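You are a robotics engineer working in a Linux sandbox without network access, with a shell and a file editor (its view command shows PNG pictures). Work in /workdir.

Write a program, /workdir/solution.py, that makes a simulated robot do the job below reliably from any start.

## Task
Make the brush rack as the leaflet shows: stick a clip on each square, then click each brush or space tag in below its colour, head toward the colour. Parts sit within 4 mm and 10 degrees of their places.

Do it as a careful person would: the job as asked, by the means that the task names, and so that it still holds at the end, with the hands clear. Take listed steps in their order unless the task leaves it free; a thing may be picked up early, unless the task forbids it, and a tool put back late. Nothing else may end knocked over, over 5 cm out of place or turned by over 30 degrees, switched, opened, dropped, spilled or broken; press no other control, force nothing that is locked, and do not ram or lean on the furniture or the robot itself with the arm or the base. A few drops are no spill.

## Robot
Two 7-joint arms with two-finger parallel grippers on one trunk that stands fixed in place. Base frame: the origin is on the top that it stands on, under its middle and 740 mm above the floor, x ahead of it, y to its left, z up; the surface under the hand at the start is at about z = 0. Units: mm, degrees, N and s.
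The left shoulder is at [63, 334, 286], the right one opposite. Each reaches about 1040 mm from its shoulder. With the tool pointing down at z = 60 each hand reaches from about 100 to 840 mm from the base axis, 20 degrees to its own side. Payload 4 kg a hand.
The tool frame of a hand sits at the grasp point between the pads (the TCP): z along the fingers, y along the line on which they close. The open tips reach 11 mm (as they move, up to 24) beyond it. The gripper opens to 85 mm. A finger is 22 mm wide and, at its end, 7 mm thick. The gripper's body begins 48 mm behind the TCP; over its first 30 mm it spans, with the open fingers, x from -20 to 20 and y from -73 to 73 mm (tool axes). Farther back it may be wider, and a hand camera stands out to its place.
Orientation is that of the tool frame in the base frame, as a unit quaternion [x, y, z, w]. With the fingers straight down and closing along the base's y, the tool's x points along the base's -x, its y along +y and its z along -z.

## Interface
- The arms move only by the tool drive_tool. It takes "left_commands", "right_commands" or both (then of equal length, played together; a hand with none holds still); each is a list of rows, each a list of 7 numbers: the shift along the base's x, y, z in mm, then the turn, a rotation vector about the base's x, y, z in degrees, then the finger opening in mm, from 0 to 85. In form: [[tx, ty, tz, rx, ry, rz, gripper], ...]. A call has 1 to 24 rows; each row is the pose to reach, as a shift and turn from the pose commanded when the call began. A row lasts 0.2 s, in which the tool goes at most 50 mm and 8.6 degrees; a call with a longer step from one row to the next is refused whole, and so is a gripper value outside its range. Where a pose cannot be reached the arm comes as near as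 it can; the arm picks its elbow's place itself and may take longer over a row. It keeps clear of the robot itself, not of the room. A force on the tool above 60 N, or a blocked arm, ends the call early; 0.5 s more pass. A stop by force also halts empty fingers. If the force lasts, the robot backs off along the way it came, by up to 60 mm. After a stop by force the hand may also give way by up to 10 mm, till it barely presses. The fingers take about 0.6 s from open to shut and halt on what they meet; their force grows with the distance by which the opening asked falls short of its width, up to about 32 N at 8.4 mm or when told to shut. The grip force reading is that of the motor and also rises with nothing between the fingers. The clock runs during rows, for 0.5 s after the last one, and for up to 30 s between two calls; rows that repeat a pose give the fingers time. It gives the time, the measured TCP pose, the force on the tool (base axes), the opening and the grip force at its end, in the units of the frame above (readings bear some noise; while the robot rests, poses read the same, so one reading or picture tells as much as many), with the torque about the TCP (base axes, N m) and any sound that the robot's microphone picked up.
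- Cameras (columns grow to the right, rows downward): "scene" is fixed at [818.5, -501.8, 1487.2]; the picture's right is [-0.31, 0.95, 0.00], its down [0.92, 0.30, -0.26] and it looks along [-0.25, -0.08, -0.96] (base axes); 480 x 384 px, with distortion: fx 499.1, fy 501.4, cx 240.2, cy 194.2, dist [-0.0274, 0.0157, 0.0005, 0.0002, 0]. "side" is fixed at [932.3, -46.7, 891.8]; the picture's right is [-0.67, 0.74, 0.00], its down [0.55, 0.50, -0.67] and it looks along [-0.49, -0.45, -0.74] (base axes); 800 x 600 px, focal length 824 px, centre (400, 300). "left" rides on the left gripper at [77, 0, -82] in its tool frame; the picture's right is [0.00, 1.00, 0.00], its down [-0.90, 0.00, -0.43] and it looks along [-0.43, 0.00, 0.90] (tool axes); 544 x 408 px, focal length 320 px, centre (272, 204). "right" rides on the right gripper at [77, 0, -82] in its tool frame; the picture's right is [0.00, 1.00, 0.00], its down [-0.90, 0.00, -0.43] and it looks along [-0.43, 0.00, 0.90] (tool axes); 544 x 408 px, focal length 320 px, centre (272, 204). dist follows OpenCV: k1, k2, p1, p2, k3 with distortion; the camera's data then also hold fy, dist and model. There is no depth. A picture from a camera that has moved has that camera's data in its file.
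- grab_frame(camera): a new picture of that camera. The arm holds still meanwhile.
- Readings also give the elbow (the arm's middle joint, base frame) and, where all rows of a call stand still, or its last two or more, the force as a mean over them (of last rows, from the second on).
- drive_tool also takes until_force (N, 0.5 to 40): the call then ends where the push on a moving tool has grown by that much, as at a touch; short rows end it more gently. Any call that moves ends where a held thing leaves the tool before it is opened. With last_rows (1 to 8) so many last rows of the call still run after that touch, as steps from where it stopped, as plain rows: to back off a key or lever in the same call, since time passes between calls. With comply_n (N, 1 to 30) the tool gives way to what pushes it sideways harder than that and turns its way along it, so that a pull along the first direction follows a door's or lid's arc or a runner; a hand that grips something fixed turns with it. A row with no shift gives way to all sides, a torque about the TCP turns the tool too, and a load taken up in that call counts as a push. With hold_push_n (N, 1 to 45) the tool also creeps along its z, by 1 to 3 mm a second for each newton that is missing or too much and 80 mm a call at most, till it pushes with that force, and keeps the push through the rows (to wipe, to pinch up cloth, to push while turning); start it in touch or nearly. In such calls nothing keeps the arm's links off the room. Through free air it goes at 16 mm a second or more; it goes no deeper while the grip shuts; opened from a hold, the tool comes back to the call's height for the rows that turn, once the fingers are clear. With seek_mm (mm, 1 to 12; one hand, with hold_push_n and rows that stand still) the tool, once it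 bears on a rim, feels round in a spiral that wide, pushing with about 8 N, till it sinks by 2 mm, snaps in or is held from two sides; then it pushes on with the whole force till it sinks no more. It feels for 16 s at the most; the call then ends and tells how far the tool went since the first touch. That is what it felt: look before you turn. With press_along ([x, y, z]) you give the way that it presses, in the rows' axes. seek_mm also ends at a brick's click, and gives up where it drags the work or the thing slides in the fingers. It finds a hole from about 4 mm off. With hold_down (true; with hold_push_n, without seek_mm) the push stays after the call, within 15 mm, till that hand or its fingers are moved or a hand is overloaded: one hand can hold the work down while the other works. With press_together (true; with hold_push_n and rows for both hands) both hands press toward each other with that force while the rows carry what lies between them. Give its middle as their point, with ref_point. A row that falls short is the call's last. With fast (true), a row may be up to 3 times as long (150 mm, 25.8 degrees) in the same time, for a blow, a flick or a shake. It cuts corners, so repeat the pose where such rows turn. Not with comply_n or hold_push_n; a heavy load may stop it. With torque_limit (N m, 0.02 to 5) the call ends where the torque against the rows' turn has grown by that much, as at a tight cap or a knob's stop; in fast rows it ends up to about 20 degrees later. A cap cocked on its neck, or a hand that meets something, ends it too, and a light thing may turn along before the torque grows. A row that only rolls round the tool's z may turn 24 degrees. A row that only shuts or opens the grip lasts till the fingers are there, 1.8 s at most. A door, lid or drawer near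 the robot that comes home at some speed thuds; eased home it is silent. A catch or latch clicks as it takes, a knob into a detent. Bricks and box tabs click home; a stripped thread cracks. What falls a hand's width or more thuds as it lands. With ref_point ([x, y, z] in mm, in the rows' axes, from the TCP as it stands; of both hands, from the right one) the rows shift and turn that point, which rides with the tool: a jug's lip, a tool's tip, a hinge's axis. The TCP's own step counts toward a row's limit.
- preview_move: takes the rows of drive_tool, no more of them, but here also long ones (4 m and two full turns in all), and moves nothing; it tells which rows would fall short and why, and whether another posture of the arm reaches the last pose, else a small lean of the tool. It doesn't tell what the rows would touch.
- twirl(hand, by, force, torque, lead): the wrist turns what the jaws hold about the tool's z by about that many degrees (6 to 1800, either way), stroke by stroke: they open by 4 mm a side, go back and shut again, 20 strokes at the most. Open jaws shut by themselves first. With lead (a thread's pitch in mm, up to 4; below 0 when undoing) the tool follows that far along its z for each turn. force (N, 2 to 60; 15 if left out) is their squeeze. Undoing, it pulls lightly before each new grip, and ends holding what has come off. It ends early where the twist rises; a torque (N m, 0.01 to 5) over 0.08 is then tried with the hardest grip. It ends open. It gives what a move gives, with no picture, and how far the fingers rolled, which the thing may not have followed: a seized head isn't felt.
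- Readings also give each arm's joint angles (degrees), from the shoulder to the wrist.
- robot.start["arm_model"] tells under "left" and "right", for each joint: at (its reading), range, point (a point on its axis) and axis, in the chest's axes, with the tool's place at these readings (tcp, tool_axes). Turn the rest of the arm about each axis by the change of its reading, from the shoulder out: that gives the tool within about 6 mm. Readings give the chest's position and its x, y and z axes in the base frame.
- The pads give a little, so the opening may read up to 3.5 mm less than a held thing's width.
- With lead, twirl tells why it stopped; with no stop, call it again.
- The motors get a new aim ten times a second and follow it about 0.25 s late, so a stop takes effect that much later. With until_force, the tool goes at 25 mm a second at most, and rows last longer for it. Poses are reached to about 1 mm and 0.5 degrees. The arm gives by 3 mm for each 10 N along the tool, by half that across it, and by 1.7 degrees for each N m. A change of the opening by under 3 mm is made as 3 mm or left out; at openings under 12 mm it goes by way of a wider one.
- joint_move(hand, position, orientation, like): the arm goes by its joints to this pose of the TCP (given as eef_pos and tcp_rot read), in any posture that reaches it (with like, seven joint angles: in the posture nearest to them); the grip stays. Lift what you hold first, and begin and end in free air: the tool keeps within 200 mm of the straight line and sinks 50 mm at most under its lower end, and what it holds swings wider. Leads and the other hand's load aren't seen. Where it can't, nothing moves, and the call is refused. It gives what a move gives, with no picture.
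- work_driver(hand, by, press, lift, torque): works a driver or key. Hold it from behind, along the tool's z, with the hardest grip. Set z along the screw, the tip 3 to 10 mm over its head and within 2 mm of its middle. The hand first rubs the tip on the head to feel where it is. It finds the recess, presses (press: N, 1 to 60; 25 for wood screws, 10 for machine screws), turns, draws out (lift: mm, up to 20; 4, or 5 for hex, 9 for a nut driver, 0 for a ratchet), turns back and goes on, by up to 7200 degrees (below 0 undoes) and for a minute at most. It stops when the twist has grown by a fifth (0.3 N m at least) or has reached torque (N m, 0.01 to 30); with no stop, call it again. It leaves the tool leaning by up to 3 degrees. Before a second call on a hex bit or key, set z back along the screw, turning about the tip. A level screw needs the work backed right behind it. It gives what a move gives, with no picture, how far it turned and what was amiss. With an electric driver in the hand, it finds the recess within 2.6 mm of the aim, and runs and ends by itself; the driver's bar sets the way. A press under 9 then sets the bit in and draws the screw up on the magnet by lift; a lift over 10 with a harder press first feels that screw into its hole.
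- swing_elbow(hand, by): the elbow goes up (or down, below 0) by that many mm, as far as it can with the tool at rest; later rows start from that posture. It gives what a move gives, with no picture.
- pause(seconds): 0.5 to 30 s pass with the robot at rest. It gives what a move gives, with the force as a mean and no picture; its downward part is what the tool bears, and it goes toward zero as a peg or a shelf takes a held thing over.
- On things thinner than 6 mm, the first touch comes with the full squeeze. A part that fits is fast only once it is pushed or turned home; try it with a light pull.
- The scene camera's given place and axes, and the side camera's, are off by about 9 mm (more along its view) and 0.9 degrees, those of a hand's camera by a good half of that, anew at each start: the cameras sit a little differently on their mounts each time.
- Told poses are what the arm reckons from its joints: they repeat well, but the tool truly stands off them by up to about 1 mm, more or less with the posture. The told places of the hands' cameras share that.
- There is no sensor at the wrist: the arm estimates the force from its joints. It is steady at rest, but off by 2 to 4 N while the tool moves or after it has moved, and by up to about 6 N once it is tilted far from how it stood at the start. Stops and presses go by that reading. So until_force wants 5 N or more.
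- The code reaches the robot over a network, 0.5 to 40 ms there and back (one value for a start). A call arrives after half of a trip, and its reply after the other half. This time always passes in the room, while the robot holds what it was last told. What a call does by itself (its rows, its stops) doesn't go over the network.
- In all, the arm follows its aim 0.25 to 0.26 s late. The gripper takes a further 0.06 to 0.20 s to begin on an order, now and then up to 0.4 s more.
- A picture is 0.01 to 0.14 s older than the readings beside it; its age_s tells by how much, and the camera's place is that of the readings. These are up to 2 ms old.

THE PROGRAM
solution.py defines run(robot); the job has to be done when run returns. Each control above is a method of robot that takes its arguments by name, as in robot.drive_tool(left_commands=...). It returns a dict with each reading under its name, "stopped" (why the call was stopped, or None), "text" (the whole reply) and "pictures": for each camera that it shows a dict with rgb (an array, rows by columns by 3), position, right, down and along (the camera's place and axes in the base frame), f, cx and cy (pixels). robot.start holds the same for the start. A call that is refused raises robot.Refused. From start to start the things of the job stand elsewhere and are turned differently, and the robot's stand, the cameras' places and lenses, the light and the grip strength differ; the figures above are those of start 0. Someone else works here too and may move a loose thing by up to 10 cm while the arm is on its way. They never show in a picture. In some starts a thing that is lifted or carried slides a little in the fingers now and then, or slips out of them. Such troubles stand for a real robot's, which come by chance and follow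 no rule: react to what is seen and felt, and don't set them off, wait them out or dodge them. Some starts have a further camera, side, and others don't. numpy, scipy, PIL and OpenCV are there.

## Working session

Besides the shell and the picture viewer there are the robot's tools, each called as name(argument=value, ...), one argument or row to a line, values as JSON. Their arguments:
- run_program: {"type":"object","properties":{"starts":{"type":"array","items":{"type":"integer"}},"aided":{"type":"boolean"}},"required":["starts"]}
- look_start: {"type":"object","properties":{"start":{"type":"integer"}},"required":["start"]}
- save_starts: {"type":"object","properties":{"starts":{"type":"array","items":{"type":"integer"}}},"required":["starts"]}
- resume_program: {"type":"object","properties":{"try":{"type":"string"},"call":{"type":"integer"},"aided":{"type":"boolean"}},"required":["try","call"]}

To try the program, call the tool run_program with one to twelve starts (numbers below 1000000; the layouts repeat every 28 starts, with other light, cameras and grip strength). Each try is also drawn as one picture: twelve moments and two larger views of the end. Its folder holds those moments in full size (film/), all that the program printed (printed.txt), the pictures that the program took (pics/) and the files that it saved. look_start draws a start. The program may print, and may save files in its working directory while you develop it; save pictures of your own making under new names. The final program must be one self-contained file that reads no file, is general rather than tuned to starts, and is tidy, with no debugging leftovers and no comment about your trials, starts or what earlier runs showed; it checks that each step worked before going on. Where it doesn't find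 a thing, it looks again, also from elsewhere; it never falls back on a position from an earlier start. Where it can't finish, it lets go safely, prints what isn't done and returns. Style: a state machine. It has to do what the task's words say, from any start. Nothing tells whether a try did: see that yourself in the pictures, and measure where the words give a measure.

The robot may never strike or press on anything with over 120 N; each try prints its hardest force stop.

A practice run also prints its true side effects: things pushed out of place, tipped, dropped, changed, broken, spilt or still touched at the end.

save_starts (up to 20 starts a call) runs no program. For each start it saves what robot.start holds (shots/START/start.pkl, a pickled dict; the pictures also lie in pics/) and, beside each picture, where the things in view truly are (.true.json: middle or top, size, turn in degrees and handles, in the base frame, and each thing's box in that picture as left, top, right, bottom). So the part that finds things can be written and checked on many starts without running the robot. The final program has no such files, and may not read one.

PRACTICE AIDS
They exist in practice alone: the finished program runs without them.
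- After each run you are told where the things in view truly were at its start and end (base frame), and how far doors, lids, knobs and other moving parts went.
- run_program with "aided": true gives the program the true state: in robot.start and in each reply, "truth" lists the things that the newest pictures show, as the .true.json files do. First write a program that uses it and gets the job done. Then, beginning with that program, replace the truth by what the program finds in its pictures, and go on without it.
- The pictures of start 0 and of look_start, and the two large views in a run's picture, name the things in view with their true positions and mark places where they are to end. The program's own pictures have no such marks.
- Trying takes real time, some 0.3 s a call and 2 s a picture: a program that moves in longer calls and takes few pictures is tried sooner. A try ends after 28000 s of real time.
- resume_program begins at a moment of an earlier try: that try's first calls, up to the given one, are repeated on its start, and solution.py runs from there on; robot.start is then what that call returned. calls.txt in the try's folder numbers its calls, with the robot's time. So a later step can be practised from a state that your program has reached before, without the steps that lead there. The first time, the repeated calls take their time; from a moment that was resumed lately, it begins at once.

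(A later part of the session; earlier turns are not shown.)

```bash
cd /workdir; cat src/c_parts.py src/d_arm.py
```

```text
# ---------------------------------------------------------------- the parts

# A part's origin is the point of its underside that belongs on the middle of its square, and its axes then lie
# along the frame's: x runs from head to tail, or along a clip's channel.

@dataclass(eq=False)
class Shape:
    """Convex pieces as (points, layer from below, shade); two pieces of one shade show no edge between them."""
    name: str
    pieces: list

    @cached_property
    def points(self):
        return np.vstack([piece[0] for piece in self.pieces])

    @cached_property
    def cloud(self):
        """Points all through the shape, about 3 mm apart."""
        chords = np.vstack([self.points] + [np.linspace(points[:, None], points[None], 9).reshape(-1, 3)
                                            for points, _, _ in self.pieces])
        return chords[np.unique(np.round(chords / 3) @ (1, 1e3, 1e6), return_index=True)[1]]

    @cached_property
    def middle(self):
        return np.array([(self.points[:, 0].min() + self.points[:, 0].max()) / 2, 0, 6])


def ring(middle, first, second):
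    around = np.linspace(0, 2 * np.pi, 20, endpoint=False)[:, None]
    return np.array(middle) + np.cos(around) * first + np.sin(around) * second


def stem(*sections):
    """Ovals (x, half width, half height) round the axis of a handle."""
    return np.vstack([ring((x, 0, AXIS_Z), Y * wide, Z * high) for x, wide, high in sections])


def stack(x, *sections):
    """Level ovals (z, half length, half width) over one another."""
    return np.vstack([ring((x, 0, z), X * long, Y * wide) for z, long, wide in sections])


def prong(*corners):
    return np.array([(x, y, z) for x in (-5, 5) for y, z in corners], float)


PLAIN, COLOURED = 0, 1
AXIS_Z = 5.5
CLIP = Shape("clip", [(box((-11, 11), (-11, 11), (1.2, 2.5)), 0, 1)] + [
    (piece * [1, side, 1], 1, 3 + side) for side in (-1, 1) for piece in (
        prong((4, 2.5), (6.6, 2.5), (4, 8.5), (6.6, 8.5)), prong((4, 8.5), (6.6, 8.5), (6.1, 13.7), (7, 13.5)))])
BRUSH = Shape("brush", [
    (stem((92.6, 1.5, 1), (91, 3.8, 2.4), (87.7, 5.5, 3.4), (77.7, 8.4, 5.2), (67.7, 9.7, 6), (57.7, 10.1, 6.2),
          (47.7, 9.6, 5.9), (37.7, 8.2, 5.2), (27.7, 6, 4)), 0, COLOURED),
    (stem((27.7, 6, 4), (17.7, 4.2, 3.1)), 0, COLOURED),
    (stem((17.7, 4.2, 3.1), (5, 3.4, 2.6)), 0, COLOURED),
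    (stem((5, 3.4, 2.6), (-24, 3.4, 2.6)), 0, COLOURED),
    (stack(-38.7, (0, 7, 4.5), (2.5, 14.5, 9.3), (5.3, 18, 12), (8.6, 17.4, 11.5)), 0, COLOURED),
    (np.vstack([box((39.3, 83), (-3.6, 3.6), (9.5,)), box((50, 68), (-3.6, 3.6), (10.5,))]), 1, PLAIN),
    (stack(-38.7, (8.6, 16.7, 11), (18.7, 18, 12.1)), 1, PLAIN),
    (stack(-38.7, (18.7, 18, 12.1), (20.8, 16.6, 11.2), (24, 7, 4.5)), 2, COLOURED)])
TAG = Shape("space tag", [
    (np.vstack([box((12.7, 56), (-11.2, 11.2), (1, 10)), box((13.7, 55), (-10.2, 10.2), (0, 11))]), 0, COLOURED),
    (box((-15, 14), (-3.4, 3.4), (3.3, 7.8)), 0, COLOURED),
    (stack(-21, (0, 8.6, 8.6), (8.4, 8.6, 8.6)), 0, COLOURED),
    (box((17.2, 51.7), (-7.7, 7.7), (11,)), 1, PLAIN)])


class Drawing:
    """A shape as one view would show it."""
    FINE, MARGIN = 2, 10

    def __init__(self, shape, pose, view):
        self.shape, self.view = shape, view
        self.pixels = [view.project(pose(piece[0])) for piece in shape.pieces]
        everything, size = np.vstack(self.pixels), np.array(view.shape[::-1])
        self.low = np.clip(everything.min(0) - self.MARGIN, 0, size - 2).astype(int)
        self.high = np.clip(everything.max(0) + self.MARGIN, self.low + 1, size).astype(int)
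        self.shades = np.array([PLAIN] + [piece[2] for piece in shape.pieces])
        self.labels = np.zeros((self.high - self.low)[::-1] * self.FINE, np.uint8)
        eye = pose.inverse()(view.camera.p)
        above = np.sign(eye[2] - AXIS_Z)
        order = [(above * layer, -np.linalg.norm(points.mean(0) - eye)) for points, layer, _ in shape.pieces]
        for i in sorted(range(len(order)), key=order.__getitem__):
            fill(self.labels, self._fine(self.pixels[i]), i + 1)

    def _fine(self, pixels):
        return (pixels - self.low + 0.5) * self.FINE - 0.5

    def _label(self, pixels):
        at = np.clip(np.round(self._fine(pixels)), 0, np.array(self.labels.shape[::-1]) - 1).astype(int)
        return self.labels[at[:, 1], at[:, 0]]

    def crop(self, image):
        return image[self.low[1]:self.high[1], self.low[0]:self.high[0]]

    @property
    def coloured(self):
        return self.shades[self.labels[::self.FINE, ::self.FINE]] == COLOURED

    def edges(self):
        """Points of the shape on its visible edges, with the picture's normals toward the lower shade."""
        rows = []
        for i, ((points, _, _), pixels) in enumerate(zip(self.shape.pieces, self.pixels)):
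            hull = cv2.convexHull(pixels.astype(np.float32), returnPoints=False)[:, 0]
            corners = np.hstack([points, pixels])[hull]
            sides = np.roll(corners, -1, 0) - corners
            ends = np.concatenate([[0], np.cumsum(np.linalg.norm(sides[:, 3:], axis=1))])
            along = np.interp(np.arange(1, ends[-1], max(2.5, ends[-1] / 150)), ends, np.arange(len(ends)))
            side = np.minimum(along.astype(int), len(hull) - 1)
            rows.append(np.hstack([corners[side] + sides[side] * (along - side)[:, None],
                                   unit(sides[side][:, [4, 3]] * [1, -1]), np.full((len(side), 1), i + 1)]))
        points, pixels, normals, label = np.hsplit(np.vstack(rows), [3, 5, 7])
        if not len(points):
            return points, normals
        inner, outer = self._label(pixels - normals * 0.8), self._label(pixels + normals * 1.3)
        drop = np.sign(self.shades[inner] - self.shades[outer])
        seen = (inner == label[:, 0]) & (drop != 0) & (sample(self.view.clear, pixels) > 0.99)
        return points[seen], (normals * drop[:, None])[seen]


def edge_matches(shape, pose, views, response, reach):
    matches = []
    for view in views:
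        points, normals = Drawing(shape, pose, view).edges()
        if len(points):
            matches.append(seek(view, pose, points, normals, response(view), reach))
    return matches


def refine(shape, pose, views, response, reaches, spread):
    for reach in reaches:
        pose = adjust(pose, edge_matches(shape, pose, views, response, reach), spread, max(0.7, reach / 4))
    return pose


def any_edge(view):
    """Response to a change of brightness or colour along the normal, less the change across it."""
    def response(pixels, normals):
        xx, xy, yy = np.moveaxis(sample(view.structure, pixels), -1, 0)
        u, v = normals[:, None, 0], normals[:, None, 1]
        along = np.maximum(xx * u * u + 2 * xy * u * v + yy * v * v, 0)
        return soften(np.sqrt(along) - np.sqrt(np.maximum(xx + yy - along, 0)), 0.04)
    return response


def colour_edge(colour):
    return lambda view: falling(view.tint(colour), 0.2)


# ---------------------------------------------------------------- finding the parts

ANY_WAY = (10, 10, 5, 12, 12, 12)


@dataclass
class Sighting:
    shape: Shape
    pose: Pose
    score: float
    colour: int = None  # the slot whose colour it has; None for a clip

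    @property
    def middle(self):
        return self.pose(self.shape.middle)

    @property
    def cloud(self):
        return self.pose(self.shape.cloud)


def resting(shape, rotation, middle, level):
    """The shape so turned, with its middle over this point and its lowest point on this level."""
    lowest = (shape.points @ rotation[2]).min()
    return Pose(rotation, flat(middle - rotation @ shape.middle) + Z * (level - min(lowest, 0)))


def settle(shape, pose, views, response):
    """Lays a pose that is all but flat on the table, mat or board quite flat on it."""
    level = min((TABLE_Z, MAT_Z, BOARD_Z), key=lambda z: abs(z - pose.p[2]))
    laid = resting(shape, turn(Z * heading(pose.R @ X)), pose(shape.middle), level)
    laid.p[2] = level
    if pose.tilt > 7 or abs(pose(shape.points * X)[:, 2] - level).max() > 2.5:
        return pose
    return refine(shape, laid, views, response, (2, 2), ON_THE_LEVEL)


def overlap(shape, pose, views, colour):
    """How well the shape's coloured patches cover those in the pictures, from 0 to 1."""
    both, either = 0, 1
    for view in views:
        drawing = Drawing(shape, pose, view)
        near = cv2.dilate((drawing.labels[::2, ::2] > 0).astype(np.uint8), np.ones((17, 17), np.uint8))
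        counted = (near > 0) & (drawing.crop(view.clear) > 0)
        drawn, seen = drawing.coloured[counted], drawing.crop(view.tint(colour))[counted] > 0.55
        both, either = both + np.sum(drawn & seen), either + np.sum(drawn | seen)
    return both / either


def colour_streaks(view, colour, swatch, level):
    """Middle, direction and length of each long patch of this colour, other than its swatch."""
    mask = ((view.tint(colour) > 0.62) & (view.clear > 0)).astype(np.uint8)
    fill(mask, view.project(swatch), 0)
    count, labels = cv2.connectedComponents(cv2.dilate(cv2.medianBlur(mask, 3), np.ones((11, 11), np.uint8)))
    streaks = []
    for label in np.flatnonzero(np.bincount(labels[mask > 0], minlength=count)[1:] > 120) + 1:
        points = view.ground(np.argwhere((labels == label) & (mask > 0))[:, ::-1], level + AXIS_Z)
        mean = points.mean(0)
        direction = np.linalg.eigh(np.cov(points.T))[1][:, 2]
        low, high = np.percentile((points - mean) @ direction, (0.3, 99.7))
        if 45 < high - low < 230:
            streaks.append((mean + direction * (low + high) / 2, direction, high - low))
    return streaks


def fit_coloured(views, colour, streak, rolls):
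    """The brush or tag that best explains a streak."""
    middle, direction, length = streak
    response, tries = colour_edge(colour), []
    shapes = [shape for shape, fits in ((BRUSH, length > 90), (TAG, length < 125)) if fits]
    spread = ANY_WAY if len(views) > 1 else (10, 10, 0.3, 1, 1, 12)
    for shape, end, roll in product(shapes, (0, 180), rolls):
        pose = resting(shape, turn(Z * (heading(direction) + end)) @ turn(X * roll), middle, middle[2] - AXIS_Z)
        pose = refine(shape, pose, views, response, (16, 8, 4), spread)
        tries.append(Sighting(shape, pose, overlap(shape, pose, views, colour)))
    for best in sorted(tries, key=lambda s: -s.score)[:4]:
        best.pose = refine(best.shape, best.pose, views, response, (4, 3, 2), spread)
        best.score = overlap(best.shape, best.pose, views, colour)
    best = max(tries, key=lambda s: s.score)
    return Sighting(best.shape, settle(best.shape, best.pose, views, response), best.score)


def median_blur(image, size, low, high):
    coded = np.clip((image - low) * 255 / (high - low), 0, 255).astype(np.uint8)
    planes = [cv2.medianBlur(plane, size) for plane in cv2.split(coded)]
    return low + cv2.merge(planes).astype(np.float32) * (high - low) / 255


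def clip_spots(view):
    """Colourless patches as large as a clip that stand out all round, each with how clearly it does."""
    centre = view.ground(view.middle, MAT_Z + 3)
    steps = np.arange(-330, 331, 2.0)
    grid = centre + np.dstack(np.meshgrid(steps, steps, 0.0))
    pixels = view.project(grid)
    clear, light, chroma = (sample(image, pixels) for image in (view.clear, view.light, view.chroma))
    near_light, far_light = (median_blur(light, size, 3, 5.6) for size in (9, 5))
    near_chroma, far_chroma = (median_blur(chroma, size, -0.3, 0.3) for size in (9, 5))
    contrasts = []
    for step in np.round(ring((0, 0, 0), X * 10, Y * 10)[:, :2]).astype(int):
        darker = near_light - np.roll(far_light, step, (0, 1))
        other = np.linalg.norm(np.roll(far_chroma, step, (0, 1)) - near_chroma, axis=-1)
        contrasts.append(np.maximum(darker, 2.2 * other))
    stained = cv2.dilate(np.linalg.norm(chroma, axis=-1), cv2.getStructuringElement(cv2.MORPH_ELLIPSE, (9, 9)))
    score = np.maximum(np.sort(contrasts, 0)[3] - np.maximum(stained - 0.12, 0) * 3, 0)
    score = cv2.GaussianBlur(score, (0, 0), 1.5) * (near_light > np.log(75)) * ndimage.minimum_filter(clear, 9)
    peaks = (score == ndimage.maximum_filter(score, 13)) & (score > 0.06)
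    return list(zip(grid[peaks], score[peaks]))


def stances(tilt, step, period=360):
    return [turn(Z * yaw) @ turn(tilt) for yaw in range(0, period, step)]


UPRIGHT = stances((0, 0, 0), 10, 180)
ASLANT = [rotation for way in range(0, 180, 45) for rotation in stances(turn(Z * way) @ X * 22, 15)]
CHANCE = 0.17
FALLEN = stances(X * 107, 15) + stances(Y * 115, 15) + stances(X * 180, 15, 180)


def edge_score(pose, views):
    """How much of a clip's edges the pictures show beyond chance: about 0 for none, 0.5 for all."""
    scores = []
    for view in views:
        points, normals = Drawing(CLIP, pose, view).edges()
        found = any_edge(view)(view.project(pose(points))[:, None], normals) if len(points) else CHANCE
        scores.append(np.sum(found - CHANCE) / view.scale(pose.p) / 64)
    return np.mean(scores)


def scan_clip(view, rotations, near, places):
    """For each of these rotations, how well a clip's edges match with the clip at each of these places."""
    shifts = view.project(places + Z * 5) - view.project(near + Z * 5)
    reach = int(min(abs(shifts).max(), 150)) + 2
    half = reach + int(22 * view.scale(near))
    corner = np.round(view.project(near + Z * 5)) - half
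    window = corner + np.mgrid[:2 * half + 1, :2 * half + 1][::-1].transpose(1, 2, 0)
    maps = []
    for normal in ring((0, 0, 0), X, Y)[:10, :2]:
        strength = any_edge(view)(window, np.tile(np.float32(normal), (len(window), 1)))
        maps.append(cv2.dilate(strength * sample(view.clear, window), np.ones((3, 3), np.uint8)))
    scores = []
    for rotation in rotations:
        pose = resting(CLIP, rotation, near, near[2])
        points, normals = Drawing(CLIP, pose, view).edges()
        total = np.zeros((2 * reach + 1, 2 * reach + 1), np.float32)
        starts = np.clip(np.round(view.project(pose(points)) - corner) - reach, 0, 2 * (half - reach)).astype(int)
        for (u, v), way in zip(starts, np.round(heading(normals.T) / 18).astype(int) % 10):
            total += maps[way][v:v + len(total), u:u + len(total)]
        scores.append((sample(total, shifts + reach) - 1.3 * CHANCE * len(points)) / view.scale(near))
    return np.array(scores)


def fit_clip(views, near, radius, levels, rotations=UPRIGHT + ASLANT + FALLEN):
    """The clip that best explains the edges within this radius."""
    near, steps = flat(near) + Z * np.mean(levels), np.arange(-radius, radius + 0.1, 0.7)
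    places = flat(near) + box(steps, steps, levels)
    scores = sum(scan_clip(view, rotations, near, places) for view in views)
    spread = (3, 3, 3, 8, 8, 8) if len(views) > 1 else (3, 3, 0.2, 1, 1, 8)
    tries = []
    for i in np.argsort(-scores.max(1))[:8]:
        place = places[scores[i].argmax()]
        pose = refine(CLIP, resting(CLIP, rotations[i], place, place[2]), views, any_edge, (3, 2, 1.5, 1.5), spread)
        tries.append(Sighting(CLIP, pose, edge_score(pose, views)))
    best = max(tries, key=lambda s: s.score)
    return Sighting(CLIP, settle(CLIP, best.pose, views, any_edge), best.score)


# ---------------------------------------------------------------- the arm

DOWN = turn(X * 180)  # fingers straight down, the camera on the side toward +x
CAMERA_DOWN = -25.5  # the lean at which the camera looks straight down
SAFE_Z = 60.0  # the fingers and their load travel above this
WIDE_OPEN = 85.0
ROW_SHIFT, ROW_TURN, ROWS_A_CALL = 42.0, 8.2, 24
TOUCH_FORCE = 7.0


class Mishap(Exception):
    """A step didn't go as it should."""


def fingertips(opening):
    outer = opening / 2 + 7
    return box((-11, 11), (-outer, outer), (tip_depth(opening),))


def route(along, pace):
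    """Poses along(0..1), so many that no row is too long."""
    for count in range(1, 150):
        poses = [along(t) for t in np.linspace(0, 1, count + 1)]
        if all(a.near(b, pace, ROW_TURN) for a, b in zip(poses, poses[1:])):
            return poses[1:]
    raise Mishap("the way is too long")


def line(start, goal, pace):
    shift, rotation = goal.p - start.p, turn_vector(goal.R @ start.R.T)
    return route(lambda t: start.moved(shift * t, rotation * t), pace)


class Arm:
    """The right arm with its gripper and camera. It keeps track of the pose that is commanded."""

    def __init__(self, robot):
        self.robot, self.reply, self.optics = robot, robot.start, Optics()
        model = robot.start["arm_model"]["right"]
        chest = Pose(np.array(robot.start["chest axes"], float).T, np.array(robot.start["chest position"], float))
        joints = chest([*model["point"], model["tcp"]])
        self.shoulder = flat(joints[0]) + Z * joints[1][2]
        self.upper_arm, self.forearm, self.hand = np.linalg.norm(np.diff(joints[1::2], axis=0), axis=1)
        self.pose, self.opening = self.measured, WIDE_OPEN
        self.load = None  # the points of a held part, in the tool frame
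        self.snapped = False

    @property
    def measured(self):
        rotation = Rotation.from_quat(self.reply["right_tcp_rot"]).as_matrix()
        return Pose(rotation, np.array(self.reply["right_eef_pos"], float))

    @property
    def width(self):
        return self.reply["right_gripper_width"]

    @property
    def holding(self):
        return self.load is not None and self.width > 3

    def polar(self, pose):
        """Azimuth, radius and height about the shoulder, then the tool's sideways lean, inward lean and spin."""
        azimuth = heading(pose.p - self.shoulder)
        local = turn(-Z * azimuth) @ pose.R @ DOWN.T
        lean = swing(Z, local @ Z)
        return np.array([azimuth, apart(pose.p, self.shoulder), pose.p[2], *lean[:2], heading(turn(-lean) @ local @ X)])

    def cartesian(self, azimuth, radius, z, side, lean, spin):
        around = turn(Z * azimuth)
        return Pose(around @ turn((side, lean, 0)) @ turn(Z * spin) @ DOWN,
                    flat(self.shoulder) + around @ (radius, 0, z))

    def reaches(self, pose):
        """Whether elbow and wrist stay well within their ranges."""
        wrist = pose(-Z * self.hand) - self.shoulder
        far, out = np.linalg.norm(wrist), wrist @ unit(flat(pose.p - self.shoulder))
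        if not 262 < far < self.upper_arm + self.forearm - 8 or out < 130:
            return False
        opened = np.arccos((self.upper_arm ** 2 + far ** 2 - self.forearm ** 2) / (2 * self.upper_arm * far))
        raised = np.arcsin(wrist[2] / far) + opened
        elbow = self.upper_arm * (unit(flat(wrist)) * np.cos(raised) + Z * np.sin(raised))
        return angle(wrist - elbow, pose.R @ Z) < 110 and abs(self.polar(pose)[5]) < 150

    def headroom(self, pose, opening):
        """How far the fingers and their load are below the height for travel."""
        points = fingertips(opening) if self.load is None else np.vstack([fingertips(self.width), self.load])
        return max(SAFE_Z - pose(points)[:, 2].min(), 0)

    def lifted(self, pose):
        return pose.moved(Z * self.headroom(pose, self.opening))

    def drive(self, path, **options):
        """Follows these poses, a row each; tells whether it got to the last."""
        for first in range(0, len(path), ROWS_A_CALL):
            poses = path[first:first + ROWS_A_CALL]
            rows = [[*(pose.p - self.pose.p), *turn_vector(pose.R @ self.pose.R.T), self.opening] for pose in poses]
            self.reply = self.robot.drive_tool(right_commands=np.array(rows).tolist(), **options)
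            self.snapped |= any("heard" in text and "snap" in text for text in self.reply["text"].splitlines())
            cut_short = self.reply["stopped"] or "out of reach" in self.reply["text"]
            self.pose = self.measured if cut_short else poses[-1]
            if self.load is not None and not self.holding:
                raise Mishap("the part slipped out of the fingers")
            if cut_short:
                return False
        return True

    def rise(self):
        """Straight up to the height for travel, gently at first."""
        for _ in range(3):
            height = self.headroom(self.pose, self.opening)
            if height < 1.5:
                return
            clear = self.pose.moved(Z * min(height, 14))
            self.drive(line(self.pose, clear, 5) + line(clear, self.pose.moved(Z * height), 25))

    def travel(self, goal, opening):
        """Swings round the shoulder to this pose, or to above it if it lies lower than is safe."""
        self.rise()
        self.opening = opening
        for _ in range(4):
            start, end = self.polar(self.pose), self.polar(self.lifted(goal))
            path = route(lambda t: self.lifted(self.cartesian(*(start + (end - start) * t))), ROW_SHIFT)
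            self.drive(line(self.pose, self.lifted(self.pose), ROW_SHIFT) + path)
            trust = 0.3 if self.measured.near(self.pose, 2, 1) else 1
            self.pose = self.pose.moved(trust * (self.measured.p - self.pose.p),
                                        trust * turn_vector(self.measured.R @ self.pose.R.T))
            if self.pose.near(path[-1], 2, 1):
                return
        raise Mishap("the arm didn't get where it was sent")

    def lower(self, goal):
        """Goes straight to this pose, slowly at last, unless it touches something; gives the way that is left."""
        slow = goal.moved(unit(self.pose.p - goal.p) * min(14, np.linalg.norm(self.pose.p - goal.p)))
        self.drive(line(self.pose, slow, 5) + line(slow, goal, 1.8), until_force=TOUCH_FORCE)
        return np.linalg.norm(self.pose.p - goal.p)

    def grip(self, opening):
        if opening > 0:
            self.load = None
        self.opening = opening
        self.drive([self.pose] * 2)

    def press(self, force, enough=lambda: False):
        """Pushes down from just over a thing, a little at a time; tells whether the force was reached."""
        unloaded = self.reply["right_contact_force"][2]
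        for _ in range(int(4 + force / 2.2)):
            self.drive([self.pose.moved(-Z * 1.5)])
            if enough() or self.reply["right_contact_force"][2] - unloaded > force:
                return True
        return False

    def view(self):
        return View(self.robot.grab_frame(camera="right")["pictures"]["right"], self.optics, self.width)
```

```bash
cd /workdir; cat src/e_bench.py src/f_plan.py
```

```text
# ---------------------------------------------------------------- what lies on the bench

HAND = np.vstack([box((-20, 20), (-68, 68), (-70,)), box((-45, 100), (-38, 38), (-78, -130))])  # body and camera
GROUND_STEP = 5.0
GROUND = np.dstack(np.meshgrid(np.arange(-120, 211, GROUND_STEP), np.arange(-420, 421, GROUND_STEP), 0.0))
ALL_ROLLS = (0, 45, -45, 90, -90, 135, -135, 180)
LIKELY = {CLIP: 0.22, BRUSH: 0.3, TAG: 0.3}  # scores from afar that are worth a close look
CLEAR = {CLIP: 0.33, BRUSH: 0.45, TAG: 0.45}  # scores from afar that leave little doubt
CONFIRMED = {CLIP: 0.17, BRUSH: 0.55, TAG: 0.55}  # scores from close by


class Bench:
    """What is known of the frame, the parts and the free room round them."""

    def __init__(self, frame, colours, column):
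        self.frame, self.colours, self.column = frame, colours, column
        self.home = frame  # the mat and the leaflet stay where they are if the frame is pushed
        self.leads = []  # where loose parts seem to lie
        self.doubts = []  # where a part was sought or gripped in vain
        self.fitted = {}  # (slot, colour) -> the part that is fast there, in the frame's axes
        self.ground = frame(GROUND) + Z * (MAT_Z - BOARD_Z)
        self.bare = np.zeros(GROUND.shape[:2], bool)

    def streaks(self, view, colour, level):
        swatch = self.frame(SWATCHES[colour] + box((-1, 1), (-1, 1), (0,)) * (SWATCH_HALF + 2))
        return colour_streaks(view, self.colours[colour], swatch, level)

    def note(self, view):
        """Takes in what a picture from high up shows."""
        pixels = view.project(self.ground)
        grey = sample(cv2.GaussianBlur(view.saturation, (0, 0), 2), pixels) < 0.2
        self.bare = np.where(sample(view.clear, pixels) > 0.99, grey, self.bare)
        for place, contrast in clip_spots(view):
            lead = fit_clip([view], place, 5, (MAT_Z,), UPRIGHT)
            self.add(replace(lead, score=lead.score + contrast / 2))
        for colour in range(SLOTS):
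            for streak in self.streaks(view, colour, MAT_Z) if (colour, colour) not in self.fitted else ():
                self.add(replace(fit_coloured([view], self.colours[colour], streak, (0, 90, -90, 180)), colour=colour))

    def add(self, lead):
        """Keeps the best of the leads that may be one thing."""
        spread = 16 if lead.shape is CLIP else 50
        lead.score *= 0.7 ** sum(d.colour == lead.colour and apart(d.middle, lead.middle) < 12 for d in self.doubts)
        same = [other for other in self.leads + self.fast()
                if other.colour == lead.colour and apart(other.middle, lead.middle) < spread]
        if lead.score > max([LIKELY[lead.shape] * 0.6] + [other.score for other in same]):
            self.leads = [other for other in self.leads if not any(other is s for s in same)] + [lead]

    def fast(self):
        return [replace(part, pose=self.frame @ part.pose, score=np.inf) for part in self.fitted.values()]

    def best_lead(self, colour):
        return max((lead for lead in self.leads if lead.colour == colour), key=lambda lead: lead.score, default=None)

    def examine(self, views, lead):
        """The part near this lead as close pictures show it, or None."""
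        on_rack = within(self.frame, lead.middle, FRAME_HALF)
        if lead.colour is None:
            found = [fit_clip(views, lead.middle, 9, (17, 20, 23, 27, 31) if on_rack else (0, 2, 4, 6, 8))]
        else:
            found = [fit_coloured(views, self.colours[lead.colour], streak, ALL_ROLLS) for view in views
                     for streak in self.streaks(view, lead.colour, BOARD_Z + 8 if on_rack else MAT_Z)
                     if apart(streak[0], lead.middle) < 70]
        found = [replace(part, colour=lead.colour) for part in found if part.score > CONFIRMED[part.shape]]
        return max(found, key=lambda part: part.score, default=None)

    def follow(self, views, part, spread):
        """The part fitted to these pictures, starting from where it is thought to be; None if it isn't there."""
        if part.colour is None:
            pose = refine(CLIP, part.pose, views, any_edge, (4, 3, 2, 2), spread)
            score = edge_score(pose, views)
        else:
            colour = self.colours[part.colour]
            pose = refine(part.shape, part.pose, views, colour_edge(colour), (14, 8, 4, 3, 2), spread)
            score = overlap(part.shape, pose, views, colour)
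        return replace(part, pose=pose, score=score) if score > CONFIRMED[part.shape] else None

    def obstacles(self):
        things = [lead for lead in self.leads + self.fast() if lead.score > CLEAR[lead.shape]]
        return np.vstack([np.zeros((0, 3))] + [thing.cloud for thing in things])

    def level(self, points, views, least):
        """The height of the surface under these points."""
        on_mat = np.any([sample(v.saturation, v.project(flat(points) + Z * MAT_Z)) < 0.2 for v in views], 0)
        return np.select([within(self.frame, points, BOARD_HALF - 1), within(self.frame, points, FRAME_HALF + 1),
                          on_mat], [BOARD_Z, RIM_Z, MAT_Z], least)

    def has_room_for(self, tool):
        """Whether the hand's body keeps clear of the parts, the arm's column and the leaflet behind the frame."""
        body = tool(HAND)
        back, aside, _ = self.home.inverse()(body).T
        too_low = body[:, 2] < np.where(within(self.frame, body, FRAME_HALF), 50, 36)
        at_leaflet = (back < -165 - 0.5 * body[:, 2]) & (abs(aside) < 300)
        return not np.any(too_low | at_leaflet | (apart(body, self.column) < 75))

    def elbow_room(self):
        """A function that tells how far points lie inside the bare, free part of the mat."""
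        def cells(points):
            return (self.home.inverse()(points) - GROUND[0, 0])[..., :2] / GROUND_STEP

        free = self.bare & ~within(self.frame, self.ground, FRAME_HALF)
        columns, rows = np.clip(np.round(cells(self.obstacles())), 0, np.array(free.shape[::-1]) - 1).astype(int).T
        free[rows, columns] = free[[0, -1]] = free[:, [0, -1]] = False
        room = ndimage.distance_transform_edt(free).astype(np.float32) * GROUND_STEP
        return lambda points: sample(room, cells(points))


# ---------------------------------------------------------------- gripping and putting down

@dataclass
class Hold:
    """Where a part can be pinched: the fingertips best pass the point by bite, and must pass it by least."""
    point: tuple
    axis: np.ndarray
    width: float
    bite: float
    least: float
    cost: float


# Only the first hold of each shape suits the rack; the others serve to fetch a part that lies badly.
HOLDS = {
    CLIP: [Hold((0, 0, 9), X, 10, 4.4, -1, 0), Hold((0, 0, 9), Y, 13.5, 4.4, -1, 6),
           Hold((0, 0, 1.3), X, 22, 3, 1, 10), Hold((0, 0, 1.3), Y, 22, 3, 1, 10)],
    BRUSH: [Hold((47.7, 0, AXIS_Z), Y, 19.5, 4.2, 1.8, 0), Hold((-38.7, 0, 10), Y, 24, 6, -1, 15),
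            Hold((47.7, 0, AXIS_Z), Z, 12, 6, 1.5, 5), Hold((-38.7, 0, 12), Z, 24, 6, 1, 20),
            Hold((-38.7, 0, 15), X, 36, 4, 0, 30)],
    TAG: [Hold((34, 0, AXIS_Z), Y, 22.4, 4, -1, 0), Hold((-21, 0, 4.2), Y, 17.2, 2.8, -0.5, 25),
          Hold((34, 0, AXIS_Z), Z, 11, 4, -4, 5)]}
SYMMETRIES = {CLIP: (0, 180), BRUSH: (0,), TAG: (0,)}
TIP_CLEARANCE = 1.2
DETOUR_COST, HOPELESS_COST = 25, 450


@dataclass
class Grasp:
    shape: Shape
    hold: Hold
    tool: Pose
    opening: float
    held: Pose  # the part in the tool frame, once the fingers have squared it up
    direct: bool = False  # good enough to go straight to the rack

    @property
    def hover(self):
        """Drawn back along the fingers to the height for travel."""
        forward = self.tool.R @ Z
        return self.tool.moved(forward * (SAFE_Z - self.tool(fingertips(self.opening))[:, 2].min()) / forward[2])


def squared_up(held, hold):
    """Closing fingers turn the hold's axis onto theirs and push its point between them."""
    axis = held.R @ hold.axis
    rotation = turn(swing(axis, Y * np.sign(axis[1]))) @ held.R
    return Pose(rotation, held(hold.point) * (1, 0, 1) - rotation @ hold.point)


def placing(arm, grasp, target):
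    """The tool's pose that brings the held part to the target with the wrist least wound up, or None."""
    tools = [target @ level_pose((0, 0, 0), yaw) @ grasp.held.inverse() for yaw in SYMMETRIES[grasp.shape]]
    return min(filter(arm.reaches, tools), key=lambda tool: abs(arm.polar(tool)[5]), default=None)


def righting(grasp):
    """The tool's pose over the origin that lets the part go on the mat as upright and low as may be, with its cost."""
    upright = grasp.held.R.T
    lean, options = swing(-Z, upright @ Z), []
    for limit in (55, 45, 35, 25, 15):
        tool = Pose(turn(-unit(lean) * max(np.linalg.norm(lean) - limit, 0)) @ upright, np.zeros(3))
        part = tool @ grasp.held
        height = max(MAT_Z - part(grasp.shape.points)[:, 2].min(), MAT_Z - part.p[2],
                     MAT_Z + TIP_CLEARANCE - tool(fingertips(grasp.hold.width + 10))[:, 2].min(),
                     37 - tool(HAND)[:, 2].min())
        middle = part(grasp.shape.middle)
        fall = height + middle[2] - grasp.shape.middle[2] - MAT_Z
        cost = max(part.tilt - 8, 0) + 0.5 * fall + 0.1 * angle(tool.R @ Z, -Z)
        options.append((tool.moved(Z * height - flat(middle)), cost))
    return min(options, key=lambda option: option[1])


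def attitudes(part):
    """Ways to set the fingers on a part, as (cost, hold, the tool's rotation, its pitch), the plainest first."""
    ways = []
    for hold in HOLDS[part.shape]:
        axis = part.pose.R @ hold.axis
        for flip, twist, roll in product((0, 180), (0, -15, 15, -30, 30), range(-35, 36, 5)):
            rolled = turn(Z * (heading(axis) + 90 + flip + twist)) @ DOWN @ turn(X * roll)
            askew = np.degrees(np.arccos(min(abs(axis @ rolled @ Y), 1)))
            for pitch in range(-45, 46, 5) if askew < 36 else ():
                cost = hold.cost + 0.8 * askew + 0.4 * np.hypot(roll, pitch)
                ways.append((cost, hold, rolled @ turn(Y * pitch), pitch))
    return sorted(ways, key=lambda way: way[0])


def fit_fingers(part, hold, rotation, pitch, obstacles, level):
    """The deepest grasp in this attitude that touches nothing else, with a cost for what its bite lacks."""
    axis, point = part.pose.R @ hold.axis @ rotation, part.pose(hold.point)
    opening = hold.width / abs(axis[1]) + 22 * abs(axis[0] / axis[1]) + 12
    tips = Pose(rotation, point + rotation @ X * np.clip(pitch / 2, -7.5, 7.5))
    own, others = squared_up(tips.inverse() @ part.pose, hold)(part.shape.cloud), tips.inverse()(obstacles)
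    in_the_way = np.vstack([own[abs(own[:, 1]) > hold.width / 2 + 1.5], others])
    in_the_way = in_the_way[np.all(abs(in_the_way[:, :2]) < (12.5, opening / 2 + 9), 1)]
    corners = tips(flat(fingertips(opening)))
    uneven = hold.width / 2 * abs(axis[2])
    bite = min(hold.bite + uneven, in_the_way[:, 2].min(initial=np.inf) - 1.5,
               np.min(corners[:, 2] - level(corners) - TIP_CLEARANCE) / -rotation[2, 2])
    tool = tips.moved(rotation @ Z * (bite - tip_depth(hold.width)))
    cost = 5 * (hold.bite + uneven - bite) + 30 * max(hold.least + uneven - bite, 0)
    return Grasp(part.shape, hold, tool, opening, squared_up(tool.inverse() @ part.pose, hold)), cost


def plan_grasp(arm, bench, part, views, target, failed):
    """The best way to take this part that isn't like one that failed, or None."""
    obstacles = bench.obstacles()
    obstacles = obstacles[apart(obstacles, part.middle) < 130]
    floor = MAT_Z if part.cloud[:, 2].min() > MAT_Z - 3 else TABLE_Z
    best, lowest = None, HOPELESS_COST
    for cost, hold, rotation, pitch in attitudes(part):
        if cost >= lowest:
            break
        grasp, lack = fit_fingers(part, hold, rotation, pitch, obstacles, lambda at: bench.level(at, views, floor))
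        poses = grasp.tool, grasp.hover, grasp.tool.moved(Z * SAFE_Z)
        if cost + lack > min(lowest, 280) or not all(arm.reaches(pose) and bench.has_room_for(pose) for pose in poses):
            continue
        grasp.direct = cost + part.pose.tilt < 1 and lack < 5 and placing(arm, grasp, target) is not None
        cost += lack + 0.02 * abs(arm.polar(grasp.tool)[5])
        cost += 0 if grasp.direct else DETOUR_COST + righting(grasp)[1]
        cost += 20 * sum(tool.near(grasp.tool, 15, 12) for tool in failed)
        if cost < lowest:
            best, lowest = grasp, cost
    return best


def plan_berth(arm, bench, grasp):
    """The tool's pose for laying the held part on the mat, where it has room and can be taken well; or None."""
    over_origin, _ = righting(grasp)
    outline = np.vstack([grasp.held(grasp.shape.cloud[::12]), fingertips(grasp.hold.width + 24) - Z * 20])
    places, room = flat(bench.ground[::2, ::2].reshape(-1, 3)), bench.elbow_room()
    places = places[(abs(apart(places, arm.shoulder) - 490) < 160) & (room(places) > 15)]
    options = []
    for yaw in range(0, 360, 15) if len(places) else ():
        tool = level_pose((0, 0, 0), yaw) @ over_origin
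        outward = unit(flat(places - arm.shoulder)) @ (tool @ grasp.held).R @ X
        merit = (np.minimum(room(places[:, None] + tool(outline)).min(1), 30) + 8 * np.minimum(outward + 0.5, 0)
                 - 0.01 * apart(places, arm.pose.p) - 0.01 * angle(tool.R @ X, arm.pose.R @ X))
        options += zip(merit, [tool] * len(places), places)
    for _, tool, place in sorted(options, key=lambda option: -option[0]):
        tool = tool.moved(place)
        if arm.reaches(tool) and arm.reaches(arm.lifted(tool)) and bench.has_room_for(tool):
            return tool
    return None
```

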